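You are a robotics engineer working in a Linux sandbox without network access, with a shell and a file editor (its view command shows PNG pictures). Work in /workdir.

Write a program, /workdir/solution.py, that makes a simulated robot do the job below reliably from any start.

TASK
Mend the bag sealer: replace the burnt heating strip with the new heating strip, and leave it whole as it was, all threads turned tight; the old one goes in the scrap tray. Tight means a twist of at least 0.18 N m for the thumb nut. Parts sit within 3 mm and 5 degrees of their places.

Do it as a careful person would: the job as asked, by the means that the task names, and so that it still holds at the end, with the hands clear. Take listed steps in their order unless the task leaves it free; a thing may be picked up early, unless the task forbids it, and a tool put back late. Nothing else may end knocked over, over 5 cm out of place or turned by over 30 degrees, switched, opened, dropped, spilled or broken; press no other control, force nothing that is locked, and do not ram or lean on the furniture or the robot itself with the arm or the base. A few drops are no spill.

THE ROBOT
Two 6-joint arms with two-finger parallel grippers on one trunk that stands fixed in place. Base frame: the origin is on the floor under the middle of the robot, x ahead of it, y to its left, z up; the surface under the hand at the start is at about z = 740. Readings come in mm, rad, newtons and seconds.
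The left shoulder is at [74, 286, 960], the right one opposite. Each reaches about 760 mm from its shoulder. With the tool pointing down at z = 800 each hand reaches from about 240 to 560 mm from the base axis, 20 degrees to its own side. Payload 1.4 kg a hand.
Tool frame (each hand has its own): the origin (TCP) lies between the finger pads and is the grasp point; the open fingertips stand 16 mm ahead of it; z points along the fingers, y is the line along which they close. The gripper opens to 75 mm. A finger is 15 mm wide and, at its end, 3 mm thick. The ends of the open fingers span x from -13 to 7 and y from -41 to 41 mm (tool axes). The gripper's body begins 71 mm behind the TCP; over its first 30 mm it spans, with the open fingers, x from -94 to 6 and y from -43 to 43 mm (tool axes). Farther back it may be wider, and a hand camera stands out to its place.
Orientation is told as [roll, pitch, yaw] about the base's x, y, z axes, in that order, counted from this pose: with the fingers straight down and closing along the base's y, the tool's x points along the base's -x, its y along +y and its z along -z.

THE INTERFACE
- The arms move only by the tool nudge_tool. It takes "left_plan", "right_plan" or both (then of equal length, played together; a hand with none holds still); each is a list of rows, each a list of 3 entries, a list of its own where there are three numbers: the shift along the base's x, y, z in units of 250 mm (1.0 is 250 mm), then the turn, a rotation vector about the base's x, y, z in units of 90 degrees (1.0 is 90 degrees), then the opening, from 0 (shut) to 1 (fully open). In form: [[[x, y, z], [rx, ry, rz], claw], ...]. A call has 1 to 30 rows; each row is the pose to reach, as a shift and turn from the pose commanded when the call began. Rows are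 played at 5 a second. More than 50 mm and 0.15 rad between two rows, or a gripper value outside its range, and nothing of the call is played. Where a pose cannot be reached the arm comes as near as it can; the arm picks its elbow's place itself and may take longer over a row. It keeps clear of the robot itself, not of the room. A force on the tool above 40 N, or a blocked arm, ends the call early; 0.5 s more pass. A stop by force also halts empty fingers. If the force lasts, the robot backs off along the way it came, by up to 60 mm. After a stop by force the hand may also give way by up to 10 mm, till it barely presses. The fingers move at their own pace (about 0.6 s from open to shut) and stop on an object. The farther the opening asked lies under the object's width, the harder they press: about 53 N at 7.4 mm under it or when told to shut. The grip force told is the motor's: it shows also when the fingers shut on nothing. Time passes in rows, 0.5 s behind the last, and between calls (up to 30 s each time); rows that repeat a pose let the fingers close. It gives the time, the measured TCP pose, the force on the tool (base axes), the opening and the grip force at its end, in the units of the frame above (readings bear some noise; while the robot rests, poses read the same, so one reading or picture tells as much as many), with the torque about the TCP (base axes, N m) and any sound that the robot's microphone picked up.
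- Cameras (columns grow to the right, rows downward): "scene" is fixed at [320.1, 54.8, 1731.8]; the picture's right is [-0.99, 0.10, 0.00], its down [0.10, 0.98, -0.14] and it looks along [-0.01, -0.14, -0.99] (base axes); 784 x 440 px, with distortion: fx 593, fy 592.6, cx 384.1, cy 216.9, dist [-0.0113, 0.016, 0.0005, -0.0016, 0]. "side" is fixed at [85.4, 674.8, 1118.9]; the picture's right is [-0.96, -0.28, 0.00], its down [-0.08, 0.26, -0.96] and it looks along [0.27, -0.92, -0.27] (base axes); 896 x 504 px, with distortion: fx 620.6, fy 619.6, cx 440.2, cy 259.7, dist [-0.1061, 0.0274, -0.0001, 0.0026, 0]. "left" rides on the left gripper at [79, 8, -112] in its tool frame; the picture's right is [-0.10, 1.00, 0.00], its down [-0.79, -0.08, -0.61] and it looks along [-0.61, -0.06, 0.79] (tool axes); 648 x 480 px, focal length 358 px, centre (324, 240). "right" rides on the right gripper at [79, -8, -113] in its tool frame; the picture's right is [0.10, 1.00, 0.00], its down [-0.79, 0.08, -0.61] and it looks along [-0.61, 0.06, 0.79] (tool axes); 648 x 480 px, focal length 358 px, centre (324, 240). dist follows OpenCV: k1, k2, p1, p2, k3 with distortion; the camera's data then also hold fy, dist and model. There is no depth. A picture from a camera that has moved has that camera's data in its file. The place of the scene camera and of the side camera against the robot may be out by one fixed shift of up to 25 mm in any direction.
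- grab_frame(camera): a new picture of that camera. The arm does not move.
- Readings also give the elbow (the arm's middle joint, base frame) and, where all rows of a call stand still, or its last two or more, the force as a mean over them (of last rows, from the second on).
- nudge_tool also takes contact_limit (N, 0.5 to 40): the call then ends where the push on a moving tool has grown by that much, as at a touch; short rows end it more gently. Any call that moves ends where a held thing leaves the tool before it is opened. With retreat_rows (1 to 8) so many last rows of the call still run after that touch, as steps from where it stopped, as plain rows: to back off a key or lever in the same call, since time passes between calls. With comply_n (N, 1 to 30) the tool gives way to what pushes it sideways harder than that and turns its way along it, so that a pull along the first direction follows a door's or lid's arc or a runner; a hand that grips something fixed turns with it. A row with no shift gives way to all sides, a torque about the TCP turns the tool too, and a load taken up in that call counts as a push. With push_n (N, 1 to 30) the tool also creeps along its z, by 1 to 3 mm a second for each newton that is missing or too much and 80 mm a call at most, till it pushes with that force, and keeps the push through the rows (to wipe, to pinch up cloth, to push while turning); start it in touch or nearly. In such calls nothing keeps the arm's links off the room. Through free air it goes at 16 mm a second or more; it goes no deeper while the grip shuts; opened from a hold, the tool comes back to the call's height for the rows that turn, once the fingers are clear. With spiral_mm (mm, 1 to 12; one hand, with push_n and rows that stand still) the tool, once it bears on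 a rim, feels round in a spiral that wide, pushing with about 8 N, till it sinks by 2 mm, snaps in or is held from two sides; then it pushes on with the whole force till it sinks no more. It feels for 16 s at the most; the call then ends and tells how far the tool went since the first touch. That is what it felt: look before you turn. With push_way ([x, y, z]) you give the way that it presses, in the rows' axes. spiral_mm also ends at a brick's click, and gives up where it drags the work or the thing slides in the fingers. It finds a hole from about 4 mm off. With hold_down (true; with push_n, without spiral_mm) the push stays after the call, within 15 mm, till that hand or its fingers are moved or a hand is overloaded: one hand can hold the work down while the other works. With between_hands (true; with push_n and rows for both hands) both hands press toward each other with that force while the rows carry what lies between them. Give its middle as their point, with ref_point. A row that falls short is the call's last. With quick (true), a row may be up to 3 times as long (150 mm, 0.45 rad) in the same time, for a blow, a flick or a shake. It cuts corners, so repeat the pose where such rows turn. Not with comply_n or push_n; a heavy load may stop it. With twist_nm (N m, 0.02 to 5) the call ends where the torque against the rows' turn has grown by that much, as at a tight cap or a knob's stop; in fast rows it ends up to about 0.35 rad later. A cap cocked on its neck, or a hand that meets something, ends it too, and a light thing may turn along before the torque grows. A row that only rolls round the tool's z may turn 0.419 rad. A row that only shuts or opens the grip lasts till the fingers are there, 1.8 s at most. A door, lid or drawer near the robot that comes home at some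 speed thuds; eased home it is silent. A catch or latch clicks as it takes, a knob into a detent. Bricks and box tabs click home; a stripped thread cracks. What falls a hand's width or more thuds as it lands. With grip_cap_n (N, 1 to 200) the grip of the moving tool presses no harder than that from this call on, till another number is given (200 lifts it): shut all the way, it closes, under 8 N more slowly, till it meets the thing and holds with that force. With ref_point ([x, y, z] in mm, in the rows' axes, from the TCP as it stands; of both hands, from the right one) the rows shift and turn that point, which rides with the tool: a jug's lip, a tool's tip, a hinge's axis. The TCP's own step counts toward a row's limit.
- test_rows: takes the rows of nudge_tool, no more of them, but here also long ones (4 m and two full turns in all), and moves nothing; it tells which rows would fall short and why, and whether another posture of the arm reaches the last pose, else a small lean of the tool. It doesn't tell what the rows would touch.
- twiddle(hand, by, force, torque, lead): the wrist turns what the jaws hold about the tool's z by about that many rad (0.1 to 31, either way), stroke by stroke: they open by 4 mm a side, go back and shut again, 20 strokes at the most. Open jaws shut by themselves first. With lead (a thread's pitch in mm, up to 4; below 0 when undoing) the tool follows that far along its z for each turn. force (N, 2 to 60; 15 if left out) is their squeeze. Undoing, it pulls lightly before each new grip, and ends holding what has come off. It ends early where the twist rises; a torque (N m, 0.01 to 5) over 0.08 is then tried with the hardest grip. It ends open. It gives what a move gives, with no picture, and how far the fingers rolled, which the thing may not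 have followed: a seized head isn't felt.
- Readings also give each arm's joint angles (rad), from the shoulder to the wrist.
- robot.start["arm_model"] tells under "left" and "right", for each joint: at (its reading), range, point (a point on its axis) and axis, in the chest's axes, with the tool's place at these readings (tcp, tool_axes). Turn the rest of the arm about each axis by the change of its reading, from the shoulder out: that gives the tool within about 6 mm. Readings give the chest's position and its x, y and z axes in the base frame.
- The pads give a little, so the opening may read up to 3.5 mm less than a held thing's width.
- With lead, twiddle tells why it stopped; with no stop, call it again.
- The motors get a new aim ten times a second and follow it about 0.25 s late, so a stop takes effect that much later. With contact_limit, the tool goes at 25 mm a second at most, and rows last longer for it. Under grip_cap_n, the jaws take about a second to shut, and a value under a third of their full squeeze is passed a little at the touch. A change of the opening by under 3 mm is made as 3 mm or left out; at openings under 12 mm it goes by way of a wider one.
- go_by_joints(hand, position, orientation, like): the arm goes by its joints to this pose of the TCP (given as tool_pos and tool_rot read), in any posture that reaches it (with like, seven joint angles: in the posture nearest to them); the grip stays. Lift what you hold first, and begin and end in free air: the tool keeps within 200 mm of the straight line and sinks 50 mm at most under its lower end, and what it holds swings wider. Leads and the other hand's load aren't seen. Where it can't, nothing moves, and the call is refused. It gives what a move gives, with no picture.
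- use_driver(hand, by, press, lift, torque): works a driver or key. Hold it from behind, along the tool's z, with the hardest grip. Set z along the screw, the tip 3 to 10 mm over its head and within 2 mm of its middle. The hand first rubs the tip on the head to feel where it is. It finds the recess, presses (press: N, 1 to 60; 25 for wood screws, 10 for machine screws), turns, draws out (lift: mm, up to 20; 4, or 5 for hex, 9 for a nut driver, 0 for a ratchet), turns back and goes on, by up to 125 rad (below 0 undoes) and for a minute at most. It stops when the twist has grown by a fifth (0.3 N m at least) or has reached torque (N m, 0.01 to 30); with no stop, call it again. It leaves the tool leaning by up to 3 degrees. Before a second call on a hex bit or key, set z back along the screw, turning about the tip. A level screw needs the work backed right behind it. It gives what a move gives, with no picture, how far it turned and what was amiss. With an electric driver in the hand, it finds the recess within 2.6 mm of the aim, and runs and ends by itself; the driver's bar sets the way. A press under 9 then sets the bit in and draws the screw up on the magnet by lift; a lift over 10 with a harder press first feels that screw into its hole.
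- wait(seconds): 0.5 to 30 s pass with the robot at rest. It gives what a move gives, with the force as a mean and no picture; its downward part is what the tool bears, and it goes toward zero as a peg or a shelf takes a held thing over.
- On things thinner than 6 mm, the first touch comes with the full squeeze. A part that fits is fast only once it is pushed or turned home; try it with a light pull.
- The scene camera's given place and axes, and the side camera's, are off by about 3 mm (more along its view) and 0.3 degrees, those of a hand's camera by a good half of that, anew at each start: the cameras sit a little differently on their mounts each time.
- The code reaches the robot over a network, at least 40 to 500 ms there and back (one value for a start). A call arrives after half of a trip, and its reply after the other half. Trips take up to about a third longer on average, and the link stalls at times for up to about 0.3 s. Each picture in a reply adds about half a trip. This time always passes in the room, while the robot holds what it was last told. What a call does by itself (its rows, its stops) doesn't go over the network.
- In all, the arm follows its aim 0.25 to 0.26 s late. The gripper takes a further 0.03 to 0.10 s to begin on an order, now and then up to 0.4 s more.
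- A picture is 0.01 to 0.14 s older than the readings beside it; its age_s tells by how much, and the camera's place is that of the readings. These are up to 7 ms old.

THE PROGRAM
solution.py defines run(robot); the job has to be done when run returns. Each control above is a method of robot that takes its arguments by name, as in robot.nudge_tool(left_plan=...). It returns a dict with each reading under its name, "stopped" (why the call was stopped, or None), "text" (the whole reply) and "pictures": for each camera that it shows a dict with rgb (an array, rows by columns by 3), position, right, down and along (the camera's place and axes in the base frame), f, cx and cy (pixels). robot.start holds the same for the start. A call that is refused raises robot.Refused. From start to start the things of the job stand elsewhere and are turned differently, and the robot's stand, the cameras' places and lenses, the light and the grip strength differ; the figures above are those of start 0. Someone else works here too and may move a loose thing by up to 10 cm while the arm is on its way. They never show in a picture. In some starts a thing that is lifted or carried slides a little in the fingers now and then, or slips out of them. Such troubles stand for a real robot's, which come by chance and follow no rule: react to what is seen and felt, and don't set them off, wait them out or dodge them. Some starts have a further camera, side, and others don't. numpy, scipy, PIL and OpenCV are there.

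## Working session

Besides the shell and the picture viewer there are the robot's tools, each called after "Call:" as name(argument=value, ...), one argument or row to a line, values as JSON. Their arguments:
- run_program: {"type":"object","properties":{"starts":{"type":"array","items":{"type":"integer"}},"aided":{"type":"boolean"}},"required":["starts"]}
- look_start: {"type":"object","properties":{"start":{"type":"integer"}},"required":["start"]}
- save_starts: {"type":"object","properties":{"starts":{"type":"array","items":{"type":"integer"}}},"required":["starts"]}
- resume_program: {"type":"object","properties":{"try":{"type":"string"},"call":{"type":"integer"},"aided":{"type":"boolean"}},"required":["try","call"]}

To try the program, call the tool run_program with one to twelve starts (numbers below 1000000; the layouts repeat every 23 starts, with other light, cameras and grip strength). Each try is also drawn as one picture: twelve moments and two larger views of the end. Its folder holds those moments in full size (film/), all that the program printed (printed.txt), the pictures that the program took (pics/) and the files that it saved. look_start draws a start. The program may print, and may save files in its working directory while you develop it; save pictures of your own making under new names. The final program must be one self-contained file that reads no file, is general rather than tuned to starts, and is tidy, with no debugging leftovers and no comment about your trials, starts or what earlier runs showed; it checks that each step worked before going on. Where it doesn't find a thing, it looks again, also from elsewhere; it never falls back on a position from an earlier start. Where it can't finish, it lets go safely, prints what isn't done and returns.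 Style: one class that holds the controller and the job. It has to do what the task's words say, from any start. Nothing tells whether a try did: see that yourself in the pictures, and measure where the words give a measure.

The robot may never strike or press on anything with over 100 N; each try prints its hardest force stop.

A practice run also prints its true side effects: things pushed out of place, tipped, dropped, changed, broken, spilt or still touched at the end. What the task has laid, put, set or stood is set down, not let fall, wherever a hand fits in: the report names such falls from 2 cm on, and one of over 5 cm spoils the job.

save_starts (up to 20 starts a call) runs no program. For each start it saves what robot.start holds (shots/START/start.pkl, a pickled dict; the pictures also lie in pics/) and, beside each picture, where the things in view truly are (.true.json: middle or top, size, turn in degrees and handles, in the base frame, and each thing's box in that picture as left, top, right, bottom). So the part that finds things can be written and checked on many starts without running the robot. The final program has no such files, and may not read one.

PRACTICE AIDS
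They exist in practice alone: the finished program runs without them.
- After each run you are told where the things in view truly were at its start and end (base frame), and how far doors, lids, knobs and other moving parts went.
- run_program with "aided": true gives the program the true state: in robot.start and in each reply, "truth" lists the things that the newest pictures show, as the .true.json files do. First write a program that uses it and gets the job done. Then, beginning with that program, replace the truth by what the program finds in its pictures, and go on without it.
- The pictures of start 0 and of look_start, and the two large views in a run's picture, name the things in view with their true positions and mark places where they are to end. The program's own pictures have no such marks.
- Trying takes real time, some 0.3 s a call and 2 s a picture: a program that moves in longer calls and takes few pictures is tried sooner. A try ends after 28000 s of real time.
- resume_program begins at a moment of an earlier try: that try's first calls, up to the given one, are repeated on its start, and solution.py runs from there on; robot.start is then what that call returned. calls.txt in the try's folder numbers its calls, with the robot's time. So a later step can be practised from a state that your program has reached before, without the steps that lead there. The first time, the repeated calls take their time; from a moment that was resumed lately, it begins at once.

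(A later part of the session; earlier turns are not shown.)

```bash
cd /workdir && sed -n 600,932p src/c_job.py
```

```text
    def hover(self, name, pose):
        """How high a part has to be over that pose to be carried freely."""
        return OVER_STUDS if pose[2, 3] > TABLE + RAIL and not self.parts[name].round else HOVER

    def room_at_part(self, hand, name, pose, grip, opening):
        """The room that a hand has around a part and above it, the table apart; none if it can't see it from there."""
        eye = (raised(pose @ grip, HOVER) @ self.camera[hand])[:3, 3]
        near_end = at(grip, TIP) * (1, 0, 0) - (min(40, self.parts[name].half[0]), 0, 0)
        if behind_stand(eye, at(pose, near_end) - eye):
            return -50
        blocks = self.blocks(PARTS if pose[2, 3] > TABLE + RAIL else [name], name == self.stray)[1:]
        room, above = self.room(hand, pose @ grip, opening, blocks), raised(pose @ grip, self.hover(name, pose))
        return room if room < 0 else min(room, self.room(hand, above, opening, blocks))

    def way_to_hold(self, hand, name, pose, grip, margin=1.5):
        """Of the equal turns of a part at a pose, a roomy one in which the hand can hold it by that grip, or None."""
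        ways, best = [pose @ flat((0, 0, 0), np.pi * k) for k in (0, 1)], None
        if self.parts[name].round:
            yaw = np.arctan2(pose[1, 3] - 300 * SIDE[hand], pose[0, 3] - 60)
            ways = [flat(pose[:3, 3], yaw + k * DEG) for k in (0, 20, -20, 40, -40, 60, -60, 80, -80, 100, -100)]
        for way in ways:
            room = self.room_at_part(hand, name, way, grip, self.parts[name].opening)
            if room > margin:
                best, margin = way, room
                if room > (12 if self.parts[name].round else 8):
                    break
        return best

    def holds(self, name, poses, grips, margin=1.5):
        """Each (hand, grip, pose) by which a part can be held at one of the poses."""
        first = self.tries // 2 % len(grips)
        for grip in grips[first:] + grips[:first]:
            for hand in ("right", "left"):
                ways = (self.way_to_hold(hand, name, pose, grip, margin) for pose in poses)
                way = next((way for way in ways if way is not None), None)
                if way is not None:
                    yield SimpleNamespace(hand=hand, grip=grip, pose=way)

    def bare_table(self):
        """A grid of places on the table, and how far the table or the spares tray is seen to be bare around each."""
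        tops = [top_view(view, TABLE, (390, -65), (240, 540), 5) for view in self.overviews]
        places = tops[0][0]
        bare = np.any([(maps["table"] + maps["green"] > 0.5) & seen for _, maps, seen in tops], axis=0)
        bare = (bare & (places[..., 0] < 565)).astype(np.uint8)
        bare = cv2.morphologyEx(bare, cv2.MORPH_CLOSE, np.ones((3, 3), np.uint8))
        return places, cv2.distanceTransform(bare, cv2.DIST_L2, 3) * 5

    def barred_to(self, name):
        """Blocks in which a part isn't put down: around the other things, beyond the hinge and in the scrap tray."""
        taken = {other: pose for other, pose in self.reserved.items() if other in self.fitted} | self.lying
        return self.blocks([name])[1:] + BODY + [
            (self.sealer(), (-900, -300, -RAIL), (-150, 50, 0)), (self.lying["scrap"], (-160, -55, -4), (160, 55, 12)),
            *[(pose, self.parts[other].hull[0] - 10, self.parts[other].hull[-1] + 10)
              for other, pose in taken.items() if other in PARTS and other != name]]

    def free_spots(self, name, near):
        """Places on the table or in the spares tray where a part can lie with room around it, the nearest first."""
        thing = self.parts[name]
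        places, clear = self.bare_table()
        yaws = [0] if thing.round else yaw_of(self.sealer()) + np.arange(-90, 90, 15) * DEG
        points = places[::3, ::3][clear[::3, ::3] > 20] + thing.depth * UP
        poses = np.repeat([flat((0, 0, 0), yaw) for yaw in yaws], len(points), axis=0)
        poses[:, :3, 3] = np.tile(points, (len(yaws), 1))
        balls = np.tile(thing.balls, (len(poses), 1, 1))
        balls[..., :3] = thing.balls[:, :3] @ poses[:, :3, :3].transpose(0, 2, 1) + poses[:, None, :3, 3]
        cells = (balls[..., 1::-1] - places[0, 0, 1::-1]) / 5
        free = np.minimum(gap(balls, self.barred_to(name)), sample(clear, cells).min(1) - thing.half[1])
        cost = (np.linalg.norm(poses[:, :2, 3] - near[:2, 3], axis=1) + 4 * np.maximum(0, poses[:, 0, 3] - 480)
                - 5 * np.minimum(free, 35) - 60 * abs(poses[:, :3, 0] @ near[:3, 0]))
        if thing.round:    # a nut is hard to get at beside the sealer, under its lever, close by and far out
            cost -= 3 * np.minimum(gap(balls, [(self.sealer(), (-900, -400, -RAIL), (145, 60, 0))]), 90)
            cost += 3 * np.maximum(0, abs(poses[:, 0, 3] - 360) - 60)
        return (raised(poses[i], self.floor_at(poses[i, :3, 3]) - TABLE) for i in np.argsort(cost) if free[i] > 12)

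    def can_get_to(self, name, take):
        """Whether there is a free way from home to above a part that is held like that."""
        above = raised(take.pose @ take.grip, HOVER)
        return self.route(take.hand, HOME[take.hand], above, self.parts[name].opening, None)

    def can_carry(self, name, take, pose):
        """Whether there is a free way from above where a part is taken to above that pose."""
        start, goal = (raised(end @ take.grip, self.hover(name, end)) for end in (take.pose, pose))
        return self.route(take.hand, start, goal, 24, SimpleNamespace(name=name, pose=inv(take.grip), shifts=[0]))

    def takes(self, name, grips):
        """Each (hand, grip, pose) by which a part can be reached and held where it is; if need be, without room."""
        holds = partial(self.holds, name, [self.place_of(name)], grips)
        return (take for take in holds(1.5 if any(holds()) else -3) if self.can_get_to(name, take))

    def way_to_park(self, name, takes, then=None):
        """A free spot and the one of the ways to take the part that can put it there.

        then: ways to hold it, one of which must be able to take it from that spot.
        """
        def within_reach(spot, hold):
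            return all(self.way_to_hold(hold.hand, name, frame(shift) @ spot, hold.grip) is not None
                       for shift in box((-6, 6), (-6, 6), (0,)))

        def spots_for(take, margin):
            for spot in self.free_spots(name, take.pose):
                way = self.way_to_hold(take.hand, name, spot, take.grip, margin)
                if (way is not None and self.room(take.hand, raised(way @ take.grip, 60), 32, self.blocks()) > 20
                        and any(within_reach(spot, hold) for hold in then or [take])):
                    yield SimpleNamespace(hand=take.hand, grip=take.grip, pose=way)

        for margin, some in zip((9, 1.5), tee(takes)):
            for take in some:
                for put in islice(spots_for(take, margin), 8):
                    if self.can_carry(name, take, put.pose) and self.can_get_to(name, put):
                        return take, put.pose
        raise Setback(f"no place to put the {self.parts[name].title} down")

    def ways_to_goal(self, name):
        """The ways to hold a part where it is to end: the burnt strip in the scrap tray, the others on the sealer."""
        if name in NUTS:
            return [self.plan_turning(name)]
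        if name == "old":
            spots = [self.lying["scrap"] @ flat((x, y, self.parts[name].depth), yaw * DEG) for x, y, yaw in SCRAP_SPOTS]
            return list(self.holds(name, spots, self.parts[name].grips[:5]))
        return list(self.holds(name, [self.sealer() @ self.parts[name].seat], self.parts[name].grips[:3]))

    def way_to_take(self, name, ends):
        """The first of the given ways to hold a part that can bring it there, and how it is taken then; or None."""
        for end in ends:
            pose = self.way_to_hold(end.hand, name, self.place_of(name), end.grip)
            take = SimpleNamespace(hand=end.hand, grip=end.grip, pose=pose)
            if pose is not None and self.can_get_to(name, take) and self.can_carry(name, take, end.pose):
                return end, take
        return None

    def way_to_move(self, name, then):
        return self.way_to_park(name, self.takes(name, self.parts[name].grips), then)

    def reserve_spots(self):
        """Keep spots for the cover and, if it has to change hands, the burnt strip: few places suit them."""
        self.reserved = {}
        for name in ("old", "cover"):
            if name in self.fitted and (name == "cover" or not self.way_to_take(name, self.ways_to_goal(name))):
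                with suppress(Setback):
                    self.reserved[name] = self.way_to_move(name, self.ways_to_goal(name))[1]

    def turning_range(self, hand, grip, seat, ahead):
        """The lowest and the highest yaw to which a hand can turn a nut at that seat, or None if it can't get there."""
        blocks = self.blocks(PARTS)

        def fits(yaw, heights):
            tool = flat(seat[:3, 3], yaw) @ grip
            return all(self.room(hand, raised(tool, height), 37, blocks) > 6 for height in heights)

        def limit(side):
            yaws = ahead + side * 5 * DEG * np.arange(17)
            return next((yaw for yaw, beyond in zip(yaws, yaws[1:]) if not fits(beyond, (2, 10 + 5 * side))), yaws[-1])

        return (limit(-1), limit(1)) if fits(ahead, (0, HOVER + THREAD)) else None

    def plan_turning(self, name):
        """The hand, the grip and the range of yaws with which a nut is best turned on its stud."""
        seat, best = self.sealer() @ self.parts[name].seat, None
        for hand in SIDE:
            x, y = seat[:2, 3] - (60, 300 * SIDE[hand])
            ahead = np.arctan2(y, x)
            for rank, grip in enumerate(TURNING_GRIPS):
                low, high = self.turning_range(hand, grip, seat, ahead) or (ahead, ahead)
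                score = min(high - low, 2.4) - 0.1 * rank - 0.05 * np.hypot(x, y) / 100
                if high - low > 0.6 and (not best or score > best.score):
                    spare = max(0, high - low - 2.4) / 2
                    best = SimpleNamespace(hand=hand, grip=grip, low=low + spare, high=high - spare, score=score,
                                           pose=flat(seat[:3, 3], ahead))
        if not best:
            raise Setback(f"no hand can turn the {self.parts[name].title}")
        return best

    # ------------------------------------------------------------ taking and putting

    def opening_for(self, name, hand, pose, grip):
        """The widest opening that has room around a part. On the sealer it is one that can't take hold of the rail."""
        thing, on_rail = self.parts[name], pose[2, 3] > TABLE + RAIL and name not in NUTS
        widest = thing.opening if is_tilted(pose @ grip) else 32 if on_rail else 75
        rooms = {wide: self.room_at_part(hand, name, pose, grip, wide)
                 for wide in thing.opening + np.array([12, 6, 0]) if wide <= widest}
        return next(wide for wide, room in rooms.items() if room > min(9, rooms[thing.opening]) - 0.5)

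    def approach(self, name, take):
        """Bring the open fingers around a part, looking first. Returns the part's pose as the hand has it."""
        thing, hand, pose = self.parts[name], take.hand, take.pose
        for _ in range(3):
            opening = self.opening_for(name, hand, pose, take.grip)
            self.travel(hand, raised(pose @ take.grip, HOVER), opening)
            view = self.look(hand)
            if name in self.fitted:
                seen = raised(self.see_sealer(view) @ thing.seat, self.fitted[name])
            else:
                self.last[name] = self.lying.pop(name)
                seen = self.see_part(view, name, pose)
            turned = 0 if thing.round else wrap(2 * (yaw_of(seen) - yaw_of(pose))) / 2
            slope = 0 if thing.round or abs(seen[2, 0]) < 2.5 * DEG else np.arcsin(seen[2, 0])
            before, pose = pose, sloped(seen[:3, 3], yaw_of(pose) + turned, slope)
            if name not in self.fitted:
                self.lying[name] = pose
            if np.linalg.norm(at(pose @ take.grip, TIP) - at(before @ take.grip, TIP)) < 7 and abs(turned) < 4 * DEG:
                break
        else:
            raise Setback(f"the looks at the {thing.title} don't agree")
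        if not thing.round:
            tip = at(pose @ take.grip, TIP)
            pose = raised(pose, at(inv(pose), tip)[2] - at(inv(seen), tip)[2])
        self.settle(hand, raised(pose @ take.grip, thing.depth + 5), 1.8, opening)
        if self.lower(hand, pose @ take.grip) > 3:
            raise Setback(f"the fingers don't get around the {thing.title}")
        return pose

    def shut_on(self, thing, hand):
        """Shut the fingers, and tell whether they have stopped at a part's width."""
        self.set_fingers(hand, 0)
        return -5 < self.state[f"{hand}_grip_width"] - 2 * thing.half[1] < 2.5

    def grasp(self, name, hand, pose):
        """Shut the fingers on a part that lies between them at that pose.

        A tilted hand stands on its lower finger, and has to sink as they shut.
        """
        if is_tilted(self.aim(hand)):
            for _ in range(4):
                self.play(hand, [raised(self.aim(hand), -1)] * 2, self.opening[hand] - 3, True)
        if not self.shut_on(self.parts[name], hand):
            if name == "old" and name in self.fitted:    # it may have left the rail inside the cover
                del self.fitted[name]
                self.buried, self.last[name] = True, self.lying["cover"]
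            raise Setback(f"the fingers missed the {self.parts[name].title}")
        self.hold(name, hand, pose)

    def hold(self, name, hand, pose):
        """Note that the shut fingers hold a part that was at that pose, and have drawn it to their middle."""
        held = inv(self.tool(hand)) @ pose
        if not self.parts[name].round:
            held = frame((0, 0, 0), turn([0, 0, wrap(np.pi - yaw_of(held))])) @ held
        held[1, 3] -= at(held, at(inv(held), TIP) * (0 if self.parts[name].round else (1, 0, 1)))[1]
        self.held = SimpleNamespace(name=name, hand=hand, pose=held, grasped=held, shifts=[0])
        if name == self.stray and self.is_fit(name):
            self.stray, self.searched = None, []

    def lift(self):
        """Lift the held part clear of where it lay."""
        hand, name = self.held.hand, self.held.name
        self.lying[name] = self.place_of(name)
        self.fitted.pop(name, None)
        self.rise(hand, self.hover(name, self.lying[name]), 4.0)
        del self.lying[name]

    def put(self, pose):
        """Set the held part down at a pose."""
        hand, name = self.held.hand, self.held.name
        self.travel(hand, raised(pose @ inv(self.held.pose), HOVER))
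        if self.parts[name] is PARTS[name]:
            self.see_held(self.look(hand))
        goal = pose @ inv(self.held.pose)
        self.go(hand, raised(goal, 14), step=12.0)
        if self.lower(hand, raised(goal, -1)) > (7 if self.parts[name].round else 13) + 2 * self.tries:
            raise Setback(f"something is under the {self.parts[name].title}")
        self.lying[name] = pose
        self.let_go(hand, self.parts[name].opening)

    def let_go(self, hand, opening):
        """Ease the hand, open it and raise it."""
        self.held = None
        self.play(hand, [self.tool(hand)] * 2, None, True)
        self.set_fingers(hand, opening)
        self.rise(hand, HOVER, 10.0)

    def fetch(self, name, ends):
        """Take a part in one of the given ways to hold it at its goal; if need be, by way of a free spot.

        Returns that way.
        """
        way = self.way_to_take(name, ends)
        if ends and not way:
            self.park(name, ends)
            way = self.way_to_take(name, ends)
        if not way:
            raise Setback(f"no hand can bring the {self.parts[name].title} to its place")
        end, take = way
        self.grasp(name, take.hand, self.approach(name, take))
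        self.lift()
        return end

    def park(self, name, then):
        """Move a part to a free spot from which one of those ways to hold it can take it."""
        take, spot = self.way_to_move(name, then)
        self.grasp(name, take.hand, self.approach(name, take))
        self.lift()
        self.put(spot)

    # ------------------------------------------------------------ a fallen part

    def is_fit(self, name):
        """Whether a part can go to its place the way it lies; the burnt strip may lie either way up."""
        return self.parts[name] is PARTS[name] or name == "old"

    def uncover(self):
        """Move the cover aside, and look for the burnt strip as for a fallen part."""
        self.park("cover", self.ways_to_goal("cover"))
        self.buried, self.stray = False, "old"
        self.find_things()

    def examine(self, name):
        """Look at the fallen part from close by, to tell just where and in which attitude it lies.

        Returns the way in which a nut's top faces, which its brass insert tells.
        """
        stands = self.holds(name, [raised(self.lying[name], 20)], self.parts[name].grips)
        stand = next((stand for stand in stands if self.can_get_to(name, stand)), None)
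        if stand:
            self.travel(stand.hand, raised(stand.pose @ stand.grip, HOVER), self.parts[name].opening + 12)
            view, fits = self.look(stand.hand), []
            for thing in ATTITUDES[name]:
                self.parts[name] = thing
                found = self.match_part(view, name, self.rest(name, stand.pose), 30)
                fits.append((found.share + 0.3 * (thing is PARTS[name] and found.share > 0.7), thing, found))
            _, self.parts[name], found = max(fits, key=lambda entry: entry[0])
            if found.share > 0.6:
                self.lying[name] = self.rest(name, found.pose)
                brass = colours(view.rgb)["brass"] * shade(view, [at(found.pose, self.parts[name].hull * 0.8)], 0)
                return (view.pose - found.pose)[:3, 3] * (1 if brass.sum() > 15 else -1)
        self.searched.append(at(self.lying[name], self.parts[name].hull))
        raise Setback(f"the {self.parts[name].title} isn't where it seemed to be")

    def way_to_roll(self, name, facing):
        """A way to take a toppled nut and, at a free spot, a leaning pose from which it falls onto its next face."""
        thing, blocks, spots = self.parts[name], self.blocks([name])[1:], list(self.free_spots(name, self.lying[name]))
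        for take in self.takes(name, thing.grips):
            lean = np.arcsin(take.grip[0, 2])
            angle = -75 * DEG * np.sign(lean) if thing.round else 55 * DEG * np.sign(facing @ take.pose[:3, 0])
```

```bash
cd /workdir && cat src/b_arm.py src/z_dev.py
```

```text
# ---------------------------------------------------------------- the arms

SIDE = {"left": 1, "right": -1}
OTHER = {"left": "right", "right": "left"}
TIP = np.array([2.0, 0.0, 16.0])          # the middle between the fingertips, in the tool frame
DOWN = np.diag([-1.0, 1.0, -1.0])
BODY = [(np.eye(4), (-200, -600, 600), (160, 600, 839))] + [
    (frame((60, 300 * side, 0)), (-50, -60, 0), (70, 60, 1020)) for side in (1, -1)]
STAND = (168, 862), (158, TABLE)          # x and z of the upper and lower front edge of the robot's stand


def hand_pose(tip, yaw, lean=0.0, tilt=0.0):
    """The tool with its fingertips at a point; they lean away from the camera and tilt sideways (degrees)."""
    axes = turn([0, 0, yaw]) @ turn([tilt * DEG, 0, 0]) @ turn([0, -lean * DEG, 0]) @ DOWN
    return frame(tip, axes) @ frame(-TIP)


def raised(pose, height):
    return frame(height * UP) @ pose


def step_to(start, goal):
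    """The shift and the turn, along and about the base's axes, from one pose to another."""
    return np.r_[goal[:3, 3] - start[:3, 3], turn_of(goal[:3, :3] @ start[:3, :3].T)]


def stepped(pose, step):
    return frame(pose[:3, 3] + step[:3], turn(step[3:]) @ pose[:3, :3])


def between(start, goal, pace=35.0):
    """Poses on the straight way from one pose to another."""
    step = step_to(start, goal)
    count = max(1, int(np.ceil(max(np.linalg.norm(step[:3]) / pace, np.linalg.norm(step[3:]) / 0.13))))
    return [stepped(start, step * i / count) for i in range(1, count + 1)]


def random_poses(hand, count, seed):
    """Tool poses scattered over the near part of the table."""
    draws = np.random.default_rng(seed).uniform((180, -50, 800, -1.7, -5), (380, 520, 980, 1.7, 25), (count, 5))
    return [hand_pose((x, y * SIDE[hand], z), yaw + np.arctan2((y - 300) * SIDE[hand], x - 60), lean)
            for x, y, z, yaw, lean in draws]


def detour(start, goal, is_free, targets):
    """The stops on a free way to a goal, or None: a tree grows from each end toward the targets, till they meet."""
    def grow(tree, target):
        path = min(tree, key=lambda path: np.linalg.norm((path[-1] - target) * (70, 70, 70, 1)))
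        poses = between(path[-1], target, 15)
        free = list(takewhile(is_free, poses))
        tree += [path + [pose] for pose in free[::-3]]
        return path + free[-1:], len(free) == len(poses)

    def shortened(stops):
        if len(stops) < 3:
            return stops[1:]
        skip = next((k for k in range(len(stops) - 1, 1, -1) if all(map(is_free, between(stops[0], stops[k], 15)))), 1)
        return [stops[skip]] + shortened(stops[skip:])

    trees = [[start]], [[goal]]
    for count, target in enumerate(targets):
        first, _ = grow(trees[count % 2], target)
        second, met = grow(trees[1 - count % 2], first[-1])
        if met:
            return shortened((first + second[-2::-1])[::-1 if count % 2 else 1])
    return None


def linkage(hand, pose):
    """The arm at a tool pose: a point on each joint's axis, the axes, and about how many mm it keeps off its limits."""
    x, z = pose[:3, 0], pose[:3, 2]
    base, wrist = np.array([60.0, 300 * SIDE[hand], 960]), at(pose, (-43.8, 0, -166.4))
    out, across, _ = turn([0, 0, np.arctan2(*(wrist - base)[1::-1])]).T
    pitch = np.arctan2(z @ out, z[2]) % (2 * np.pi)
    shoulder, crook = base + 20 * out, wrist - 74 * (np.sin(pitch) * out + np.cos(pitch) * UP)
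    stretch = np.linalg.norm(crook - shoulder)
    knee = np.arccos(np.clip((stretch ** 2 - 264 ** 2 - 252.2 ** 2) / (2 * 264 * 252.2), -1, 1))
    upper = (np.arctan2((crook - shoulder) @ out, crook[2] - 960)
             - np.arctan2(252.2 * np.sin(knee), 264 + 252.2 * np.cos(knee)))
    elbow = shoulder + 264 * (np.sin(upper) * out + np.cos(upper) * UP)
    sway = np.cos(pitch) * out - np.sin(pitch) * UP
    roll = np.arctan2(-sway @ pose[:3, 1], sway @ x)
    angles = 2.7 - knee, 1.46 - abs(pitch - upper - knee - 0.24), np.arccos(abs(z @ across)) - 0.15, 1.97 - abs(roll)
    ease = min(503 - stretch, 200 * min(angles))
    return np.array([base, shoulder, elbow, crook, wrist, wrist]), np.array([UP, across, across, across, sway, z]), ease


def bend(hand, pose, offsets):
    """What takes a pose as the motors read it to the true one, when the joints are off by these angles."""
    points, axes, _ = linkage(hand, pose)
    whole = np.eye(4)
    for point, axis, angle in zip(points, axes, offsets):
        swing = turn(axis * angle)
        whole = whole @ frame(point - swing @ point, swing)
    return whole


def behind_stand(eye, rays):
    """Which rays from a camera run into the robot's stand before they reach the table."""
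    slope = rays[..., 0] / np.maximum(-rays[..., 2], 1e-6)
    return np.any([eye[0] + slope * max(0, eye[2] - z) < x for x, z in STAND], axis=0)


def arm_balls(hand, pose, opening):
    """Balls (x, y, z, radius) that fill the hand and the arm."""
    finger = np.array([(2, -2, 10, 5), (0, 4, -12, 9), (-25, 2, -14, 7), (0, 12, -32, 11), (-48, 5, -32, 9),
                       (0, 21, -52, 13), (-45, 14, -55, 13), (-84, 6, -55, 12)], float) + (0, opening / 2, 0, 0)
    half = np.vstack([finger, (0, 31, -80, 18), (-84, 31, -80, 18)])
    balls = np.vstack([half, half * (1, -1, 1, 1), (79, 0, -112, 34), (35, 0, -112, 15), (-44, 0, -110, 40)])
    balls[:, :3] = at(pose, balls[:, :3])
    (_, _, elbow, crook, wrist, _), axes, _ = linkage(hand, pose)
    links = [wrist, wrist - 45 * axes[4], crook - 25 * axes[4], *np.linspace(crook, elbow, 4, endpoint=False)]
    return np.vstack([balls, np.column_stack([links, np.full(len(links), 42.0)])])


def gap(balls, blocks):
    """The least distance between balls and blocks (pose, low corner, high corner); one for each set of balls."""
    least = np.inf
    for pose, low, high in blocks:
        local = at(inv(pose), balls[..., :3])
        out = np.maximum(low - local, local - high)
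        apart = np.linalg.norm(np.maximum(out, 0), axis=-1) + np.minimum(out.max(-1), 0) - balls[..., 3]
        least = np.minimum(least, apart.min(-1))
    return least


# ================= DEV ONLY =================
import pickle as _pk, time as _tm, functools as _ft, os as _os, traceback as _tb
_log = open('log.txt', 'w'); _n = [0]; _M = [None]
np.set_printoptions(suppress=True, linewidth=200)
def L(*a):
    m = _M[0]
    print('%6.1f #%d' % (m.state['time'] if m else 0, _n[0]), *[np.round(x, 2) if isinstance(x, (np.ndarray, float, np.floating)) else x for x in a], file=_log, flush=True)
def pp(T): return '%s %s' % (T[:3, 3].round(1), (Rotation.from_matrix(T[:3, :3]).as_euler('xyz') / DEG).round(1))
def tw(T): return (twist(T) / (1, 1, 1, DEG, DEG, DEG)).round(2)
class _Rb:
    def __init__(s, r): s._r = r; s.start = r.start; s.Refused = r.Refused; s.truth = s.truth0 = None
    def __getattr__(s, k):
        f = getattr(s._r, k)
        def g(**kw):
            _n[0] += 1; o = f(**kw)
            if o.get('truth'): s.truth = o['truth']
            if o.get('truth') and kw.get('camera') == 'scene': s.truth0 = o['truth']
            if 'time' in o and k != 'grab_frame':
                h = 'left' if 'left_plan' in kw or kw.get('hand') == 'left' else 'right'
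                ex = [l[:200] for l in o['text'].split('\n') if not l.startswith(('left_', 'right_', 'chest', 'time', 'left joints', 'right joints'))]
                rows = kw.get(h + '_plan', [[[0] * 3, [0] * 3, 0]])
                print('%6.1f #%d   %s %s n%d d%s r%s %s -> %s F%s M%s w%.1f %.0fN %s' % (o['time'], _n[0], k[:5], h[0], len(rows), (np.array(rows[-1][0]) * 250).round(1), (np.array(rows[-1][1]) * 90).round(1),
                      {a: b for a, b in kw.items() if 'plan' not in a} or '', o[h + '_tool_pos'], o[h + '_force'], o[h + '_moment'], o[h + '_grip_width'], o[h + '_finger_force'], ex or ''), file=_log, flush=True)
            return o
        return g
_locate = locate; _k = [0]
def locate(view, model, guess, spread, about=(0, 0, 0), span=0, swing=0):
    f = _locate(view, model, guess, spread, about, span, swing); _k[0] += 1
    e = lay_out(view, model, f.pose); o, sh = find_edges(view, e, 2); f.pixels = e.pixels; f.shown = e.free & ~covered(view.blind, e.pixels[None])[0]; f.good = (sh > 4) & (abs(o) < 0.9)
    f.change = twist(frame(np.negative(about)) @ inv(guess) @ f.pose @ frame(about))
    L('  locate', _k[0], model.__qualname__.split('.')[0], 'span', span, 'share', f.share, 'vis', f.visible, 'chg', f.change / (1, 1, 1, DEG, DEG, DEG), 'sd', np.sqrt(np.diag(f.doubt)) / (1, 1, 1, DEG, DEG, DEG))
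    im = np.clip(view.rgb[..., ::-1] * 1.1, 0, 255).astype('u1'); im[view.blind > 0, 2] = np.maximum(im[view.blind > 0, 2], 70)
    for p, g, s in zip(f.pixels, f.good, f.shown):
        if s: cv2.circle(im, (int(p[0] * 16), int(p[1] * 16)), 8, (0, 255, 0) if g else (0, 0, 255), -1, cv2.LINE_AA, 4)
    cv2.imwrite('fit%03d.jpg' % _k[0], im)
    return f
def _wrap(name):
    f = getattr(Mender, name)
    @_ft.wraps(f)
    def g(self, *a, **kw):
        if not name.startswith('see'): L('>', name, *[x for x in a if isinstance(x, str)])
        t = _tm.process_time()
        try: r = f(self, *a, **kw)
        except Setback as e:
            if not hasattr(e, 'seen'): L('!! SETBACK', name, e); e.seen = 1
            raise
        if name == 'see_sealer' and 0: L('   belief', self.belief[:12] / DEG, self.belief[12:] / (1, 1, DEG), 'resid', tw(inv(self.sealer()) @ r))
        if name == 'examine': L('   EXAMINED', a[0], self.parts[a[0]].half, self.parts[a[0]].depth, 'upright' * (self.parts[a[0]] is PARTS[a[0]]), pp(self.lying[a[0]]))
        if name == 'way_to_roll': L('   roll', r and (r.take.hand, pp(r.take.pose @ r.take.grip), pp(r.pose)), 'cpu', _tm.process_time() - t)
        if name == 'way_to_pass': L('   pass', r and (r.take.hand, pp(r.take.pose @ r.take.grip), pp(r.pose), [pp(x) for x in r.tools.values()]), 'cpu', _tm.process_time() - t)
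        if name == 'see_held': L('   held', pp(self.held.pose))
        if name == 'plan_turning': L('   plan', r.hand, 'lean', np.arccos(-r.grip[2, 2]) / DEG, r.low / DEG, r.high / DEG)
        if name == 'way_to_park': L('   spot', r[0].hand, pp(r[1]), 'cpu', _tm.process_time() - t)
        if name == 'find_things': L('   shift', tw(self.correction), 'mount', self.mount['left'], self.mount['right'], {k: pp(v) for k, v in self.lying.items()})
        if name == 'find_things' and self.stray: L('   STRAY', self.stray, self.parts[self.stray].half, pp(self.lying[self.stray]), 'truth', [(t.get('name'), t.get('centre'), t.get('yaw'), t.get('tilt')) for t in (self.robot.truth0 or []) if any(w in t.get('name', '') for w in ('strip', 'nut'))])
        if name in _CK:
            self._t = self.state['time']; self._att = {k: [a is v for a in ATTITUDES[k]].index(True) for k, v in self.parts.items()}; _pk.dump({k: v for k, v in vars(self).items() if k not in ('robot', 'state', 'parts')}, open('ck%d.pkl' % _n[0], 'wb')); L('CHECKPOINT', name, _n[0])
        return r
    setattr(Mender, name, g)
_CK = ('survey', 'unscrew', 'put', 'install', 'screw_on', 'lift', 'start_nut', 'regroup', 'recover')
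for _x in _CK + ('see_sealer', 'see_held', 'plan_turning', 'way_to_park', 'approach', 'park', 'fetch', 'regroup', 'takes_twist', 'onto_stud', 'check_seat', 'find_things', 'set_aside', 'examine', 'way_to_roll', 'way_to_pass', 'pass_over'):
    if hasattr(Mender, _x): _wrap(_x)
import sys as _sys
_held_off = Mender.held_off
def _held_off2(self, goal):
    r = _held_off(self, goal); fr = _sys._getframe(1)
    src = _SRC[fr.f_lineno - 1] if _SRC else ''
    tag = 'above' if 'aside @ goal' in src else 'peck' if 'catch - 1' in src else 'down' if 'off = ' in src else 'astray' if 'astray' in src else fr.f_code.co_name
    L('   ' + tag, fr.f_locals.get('attempt', ''), r[0], r[1] / DEG); return r
Mender.held_off = _held_off2
try: _SRC = open(_held_off.__code__.co_filename).read().split('\n')
except Exception: _SRC = None
_is_seated = Mender.is_seated
def _is_seated2(self, seat, pose):
    holes = box((-STUD_X, STUD_X), (0,), (0,)); L('   seated', *(at(inv(seat) @ pose, holes) - holes)); return _is_seated(self, seat, pose)
Mender.is_seated = _is_seated2
_DROP = dict(p=0.0, left=None, seen=None, n=0, most=3, rng=None, rows=(3, 36), only=None)
_play = Mender.play
def _play2(self, hand, poses, openings=None, touching=False, **options):
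    D = _DROP
    if D['p'] and self.held and self.held.hand == hand and not touching:
        if D['rng'] is None: D['rng'] = np.random.default_rng(int(abs(np.sum(self.robot.start['left_tool_pos']) * 10 + np.sum(self.robot.start['right_force']) * 1000)) + D.get('seed', 0))
        if D['seen'] is not self.held:
            D['seen'] = self.held
            ok = D['n'] < D['most'] and not D.get('just') and D['rng'].random() < D['p'] and (not D['only'] or self.held.name in D['only'])
            D['left'] = int(D['rng'].integers(*D['rows'])) if ok else None; D['just'] = False
        if D['left'] is not None:
            if D['left'] < len(poses) - 1:
                k = D['left']; D['left'] = None; D['n'] += 1; D['just'] = True
                w = self.state[hand + '_grip_width']; poses = poses[:k + 2]
                L('DROP', self.held.name, 'row', k, pp(poses[k] @ self.held.pose))
                _play(self, hand, poses, [0] * k + [w + 7] * (len(poses) - k), touching, **options)
                self.go(hand, raised(self.aim(hand), 0), touching=True)
                self.last[self.held.name] = self.tool(hand) @ self.held.pose; self.stray, self.held = self.held.name, None; self.lying.pop(self.stray, None)
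                raise Setback('DROPPED the ' + self.stray)
            D['left'] = max(0, D['left'] - len(poses))
    return _play(self, hand, poses, openings, touching, **options)
Mender.play = _play2
_RESUME = None; _TODO = None
def run(robot):
    r = _Rb(robot)
    if _RESUME:
        import glob
        def dist(f):
            d = _pk.load(open(f, 'rb'))
            return sum(np.linalg.norm(d['sent'][h][:3, 3] - robot.start[h + '_tool_pos']) for h in SIDE) + (abs(d['_t'] - robot.start['time']) * 10 if '_t' in d else 0)
        f = min([f for pat in _RESUME for f in glob.glob('/workdir/runs/' + pat + '.pkl')], key=dist); print('resume', f[14:], round(dist(f), 1))
        m = Mender.__new__(Mender); m.__dict__.update(_pk.load(open(f, 'rb'))); m.robot, m.state = r, robot.start; [m.__dict__.setdefault(k, v) for k, v in dict(last={}, buried=False, searched=[], correction=frame(m.__dict__.get('shift', (0, 0, 0))), anchor=m.sealer()).items()]; m.parts = {k: ATTITUDES[k][m.__dict__.get('_att', {}).get(k, 0)] for k in PARTS}; _n[0] = int(f.split('ck')[-1][:-4])
    else: m = Mender(r)
    _M[0] = m
    try: (_TODO or Mender.run)(m)
    except Exception as e:
        _tb.print_exc(file=_log); _log.flush(); print('EXC', repr(e)[:300])
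    print('cpu %.0f' % _tm.process_time())
def _after_slip(m, name=None, most=9):
    m.sent = {h: m.reading(h) for h in SIDE}
    name = name or m.stray or (m.held and m.held.name) or next(n for n in NUTS if n in m.fitted)
    if m.held: m.last[name] = m.tool(m.held.hand) @ m.held.pose
    m.held = None; m.stray = name; m.lying.pop(name, None); m.fitted.pop(name, None); m.tries = 1; trouble = True
    for _ in range(most):
        try:
            if trouble: m.regroup()
            if not m.stray: break
            m.recover(); trouble, m.tries = None, 0
            if not m.stray: break
        except Setback as e:
            trouble = e; m.tries += 1; print('Setback', e)
            if m.tries > 2: break
    print('stray' if m.stray else 'recovered', name)

def _topple(m, name, att):
    """turn an upright loose part over on purpose"""
    m.sent = {h: m.reading(h) for h in SIDE}
    orig = PARTS[name]; PARTS[name] = ATTITUDES[name][att]; m.parts[name] = orig; m.stray = name
    way = m.way_to_pass(name)
    m.grasp(name, way.take.hand, m.approach(name, way.take)); m.lift(); m.pass_over(way); m.set_aside()
    PARTS[name] = orig; m.last[name] = m.lying[name]; m.go_home()

def _topple_nut(m, name, att):
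    m.sent = {h: m.reading(h) for h in SIDE}; m.stray = name
    for k in range(att):
        if k: facing = -m.examine(name)
        else: facing = None; m.parts[name] = ATTITUDES[name][2]
        way = m.way_to_roll(name, facing)
        m.grasp(name, way.take.hand, m.approach(name, way.take)); m.lift(); m.put(way.pose); m.lying[name] = way.spot
    m.last[name] = m.lying[name]; m.go_home()
def _series(m, cases):
    for name, att in cases:
        L('=== CASE', name, att)
        try: (_topple_nut if name in NUTS else _topple)(m, name, att)
        except Setback as e: print('toppling failed', e)
        L('=== TOPPLED'); t = m.state['time']; _after_slip(m, name, 6); print(name, att, 'took', round(m.state['time'] - t))
        if m.stray: break
```

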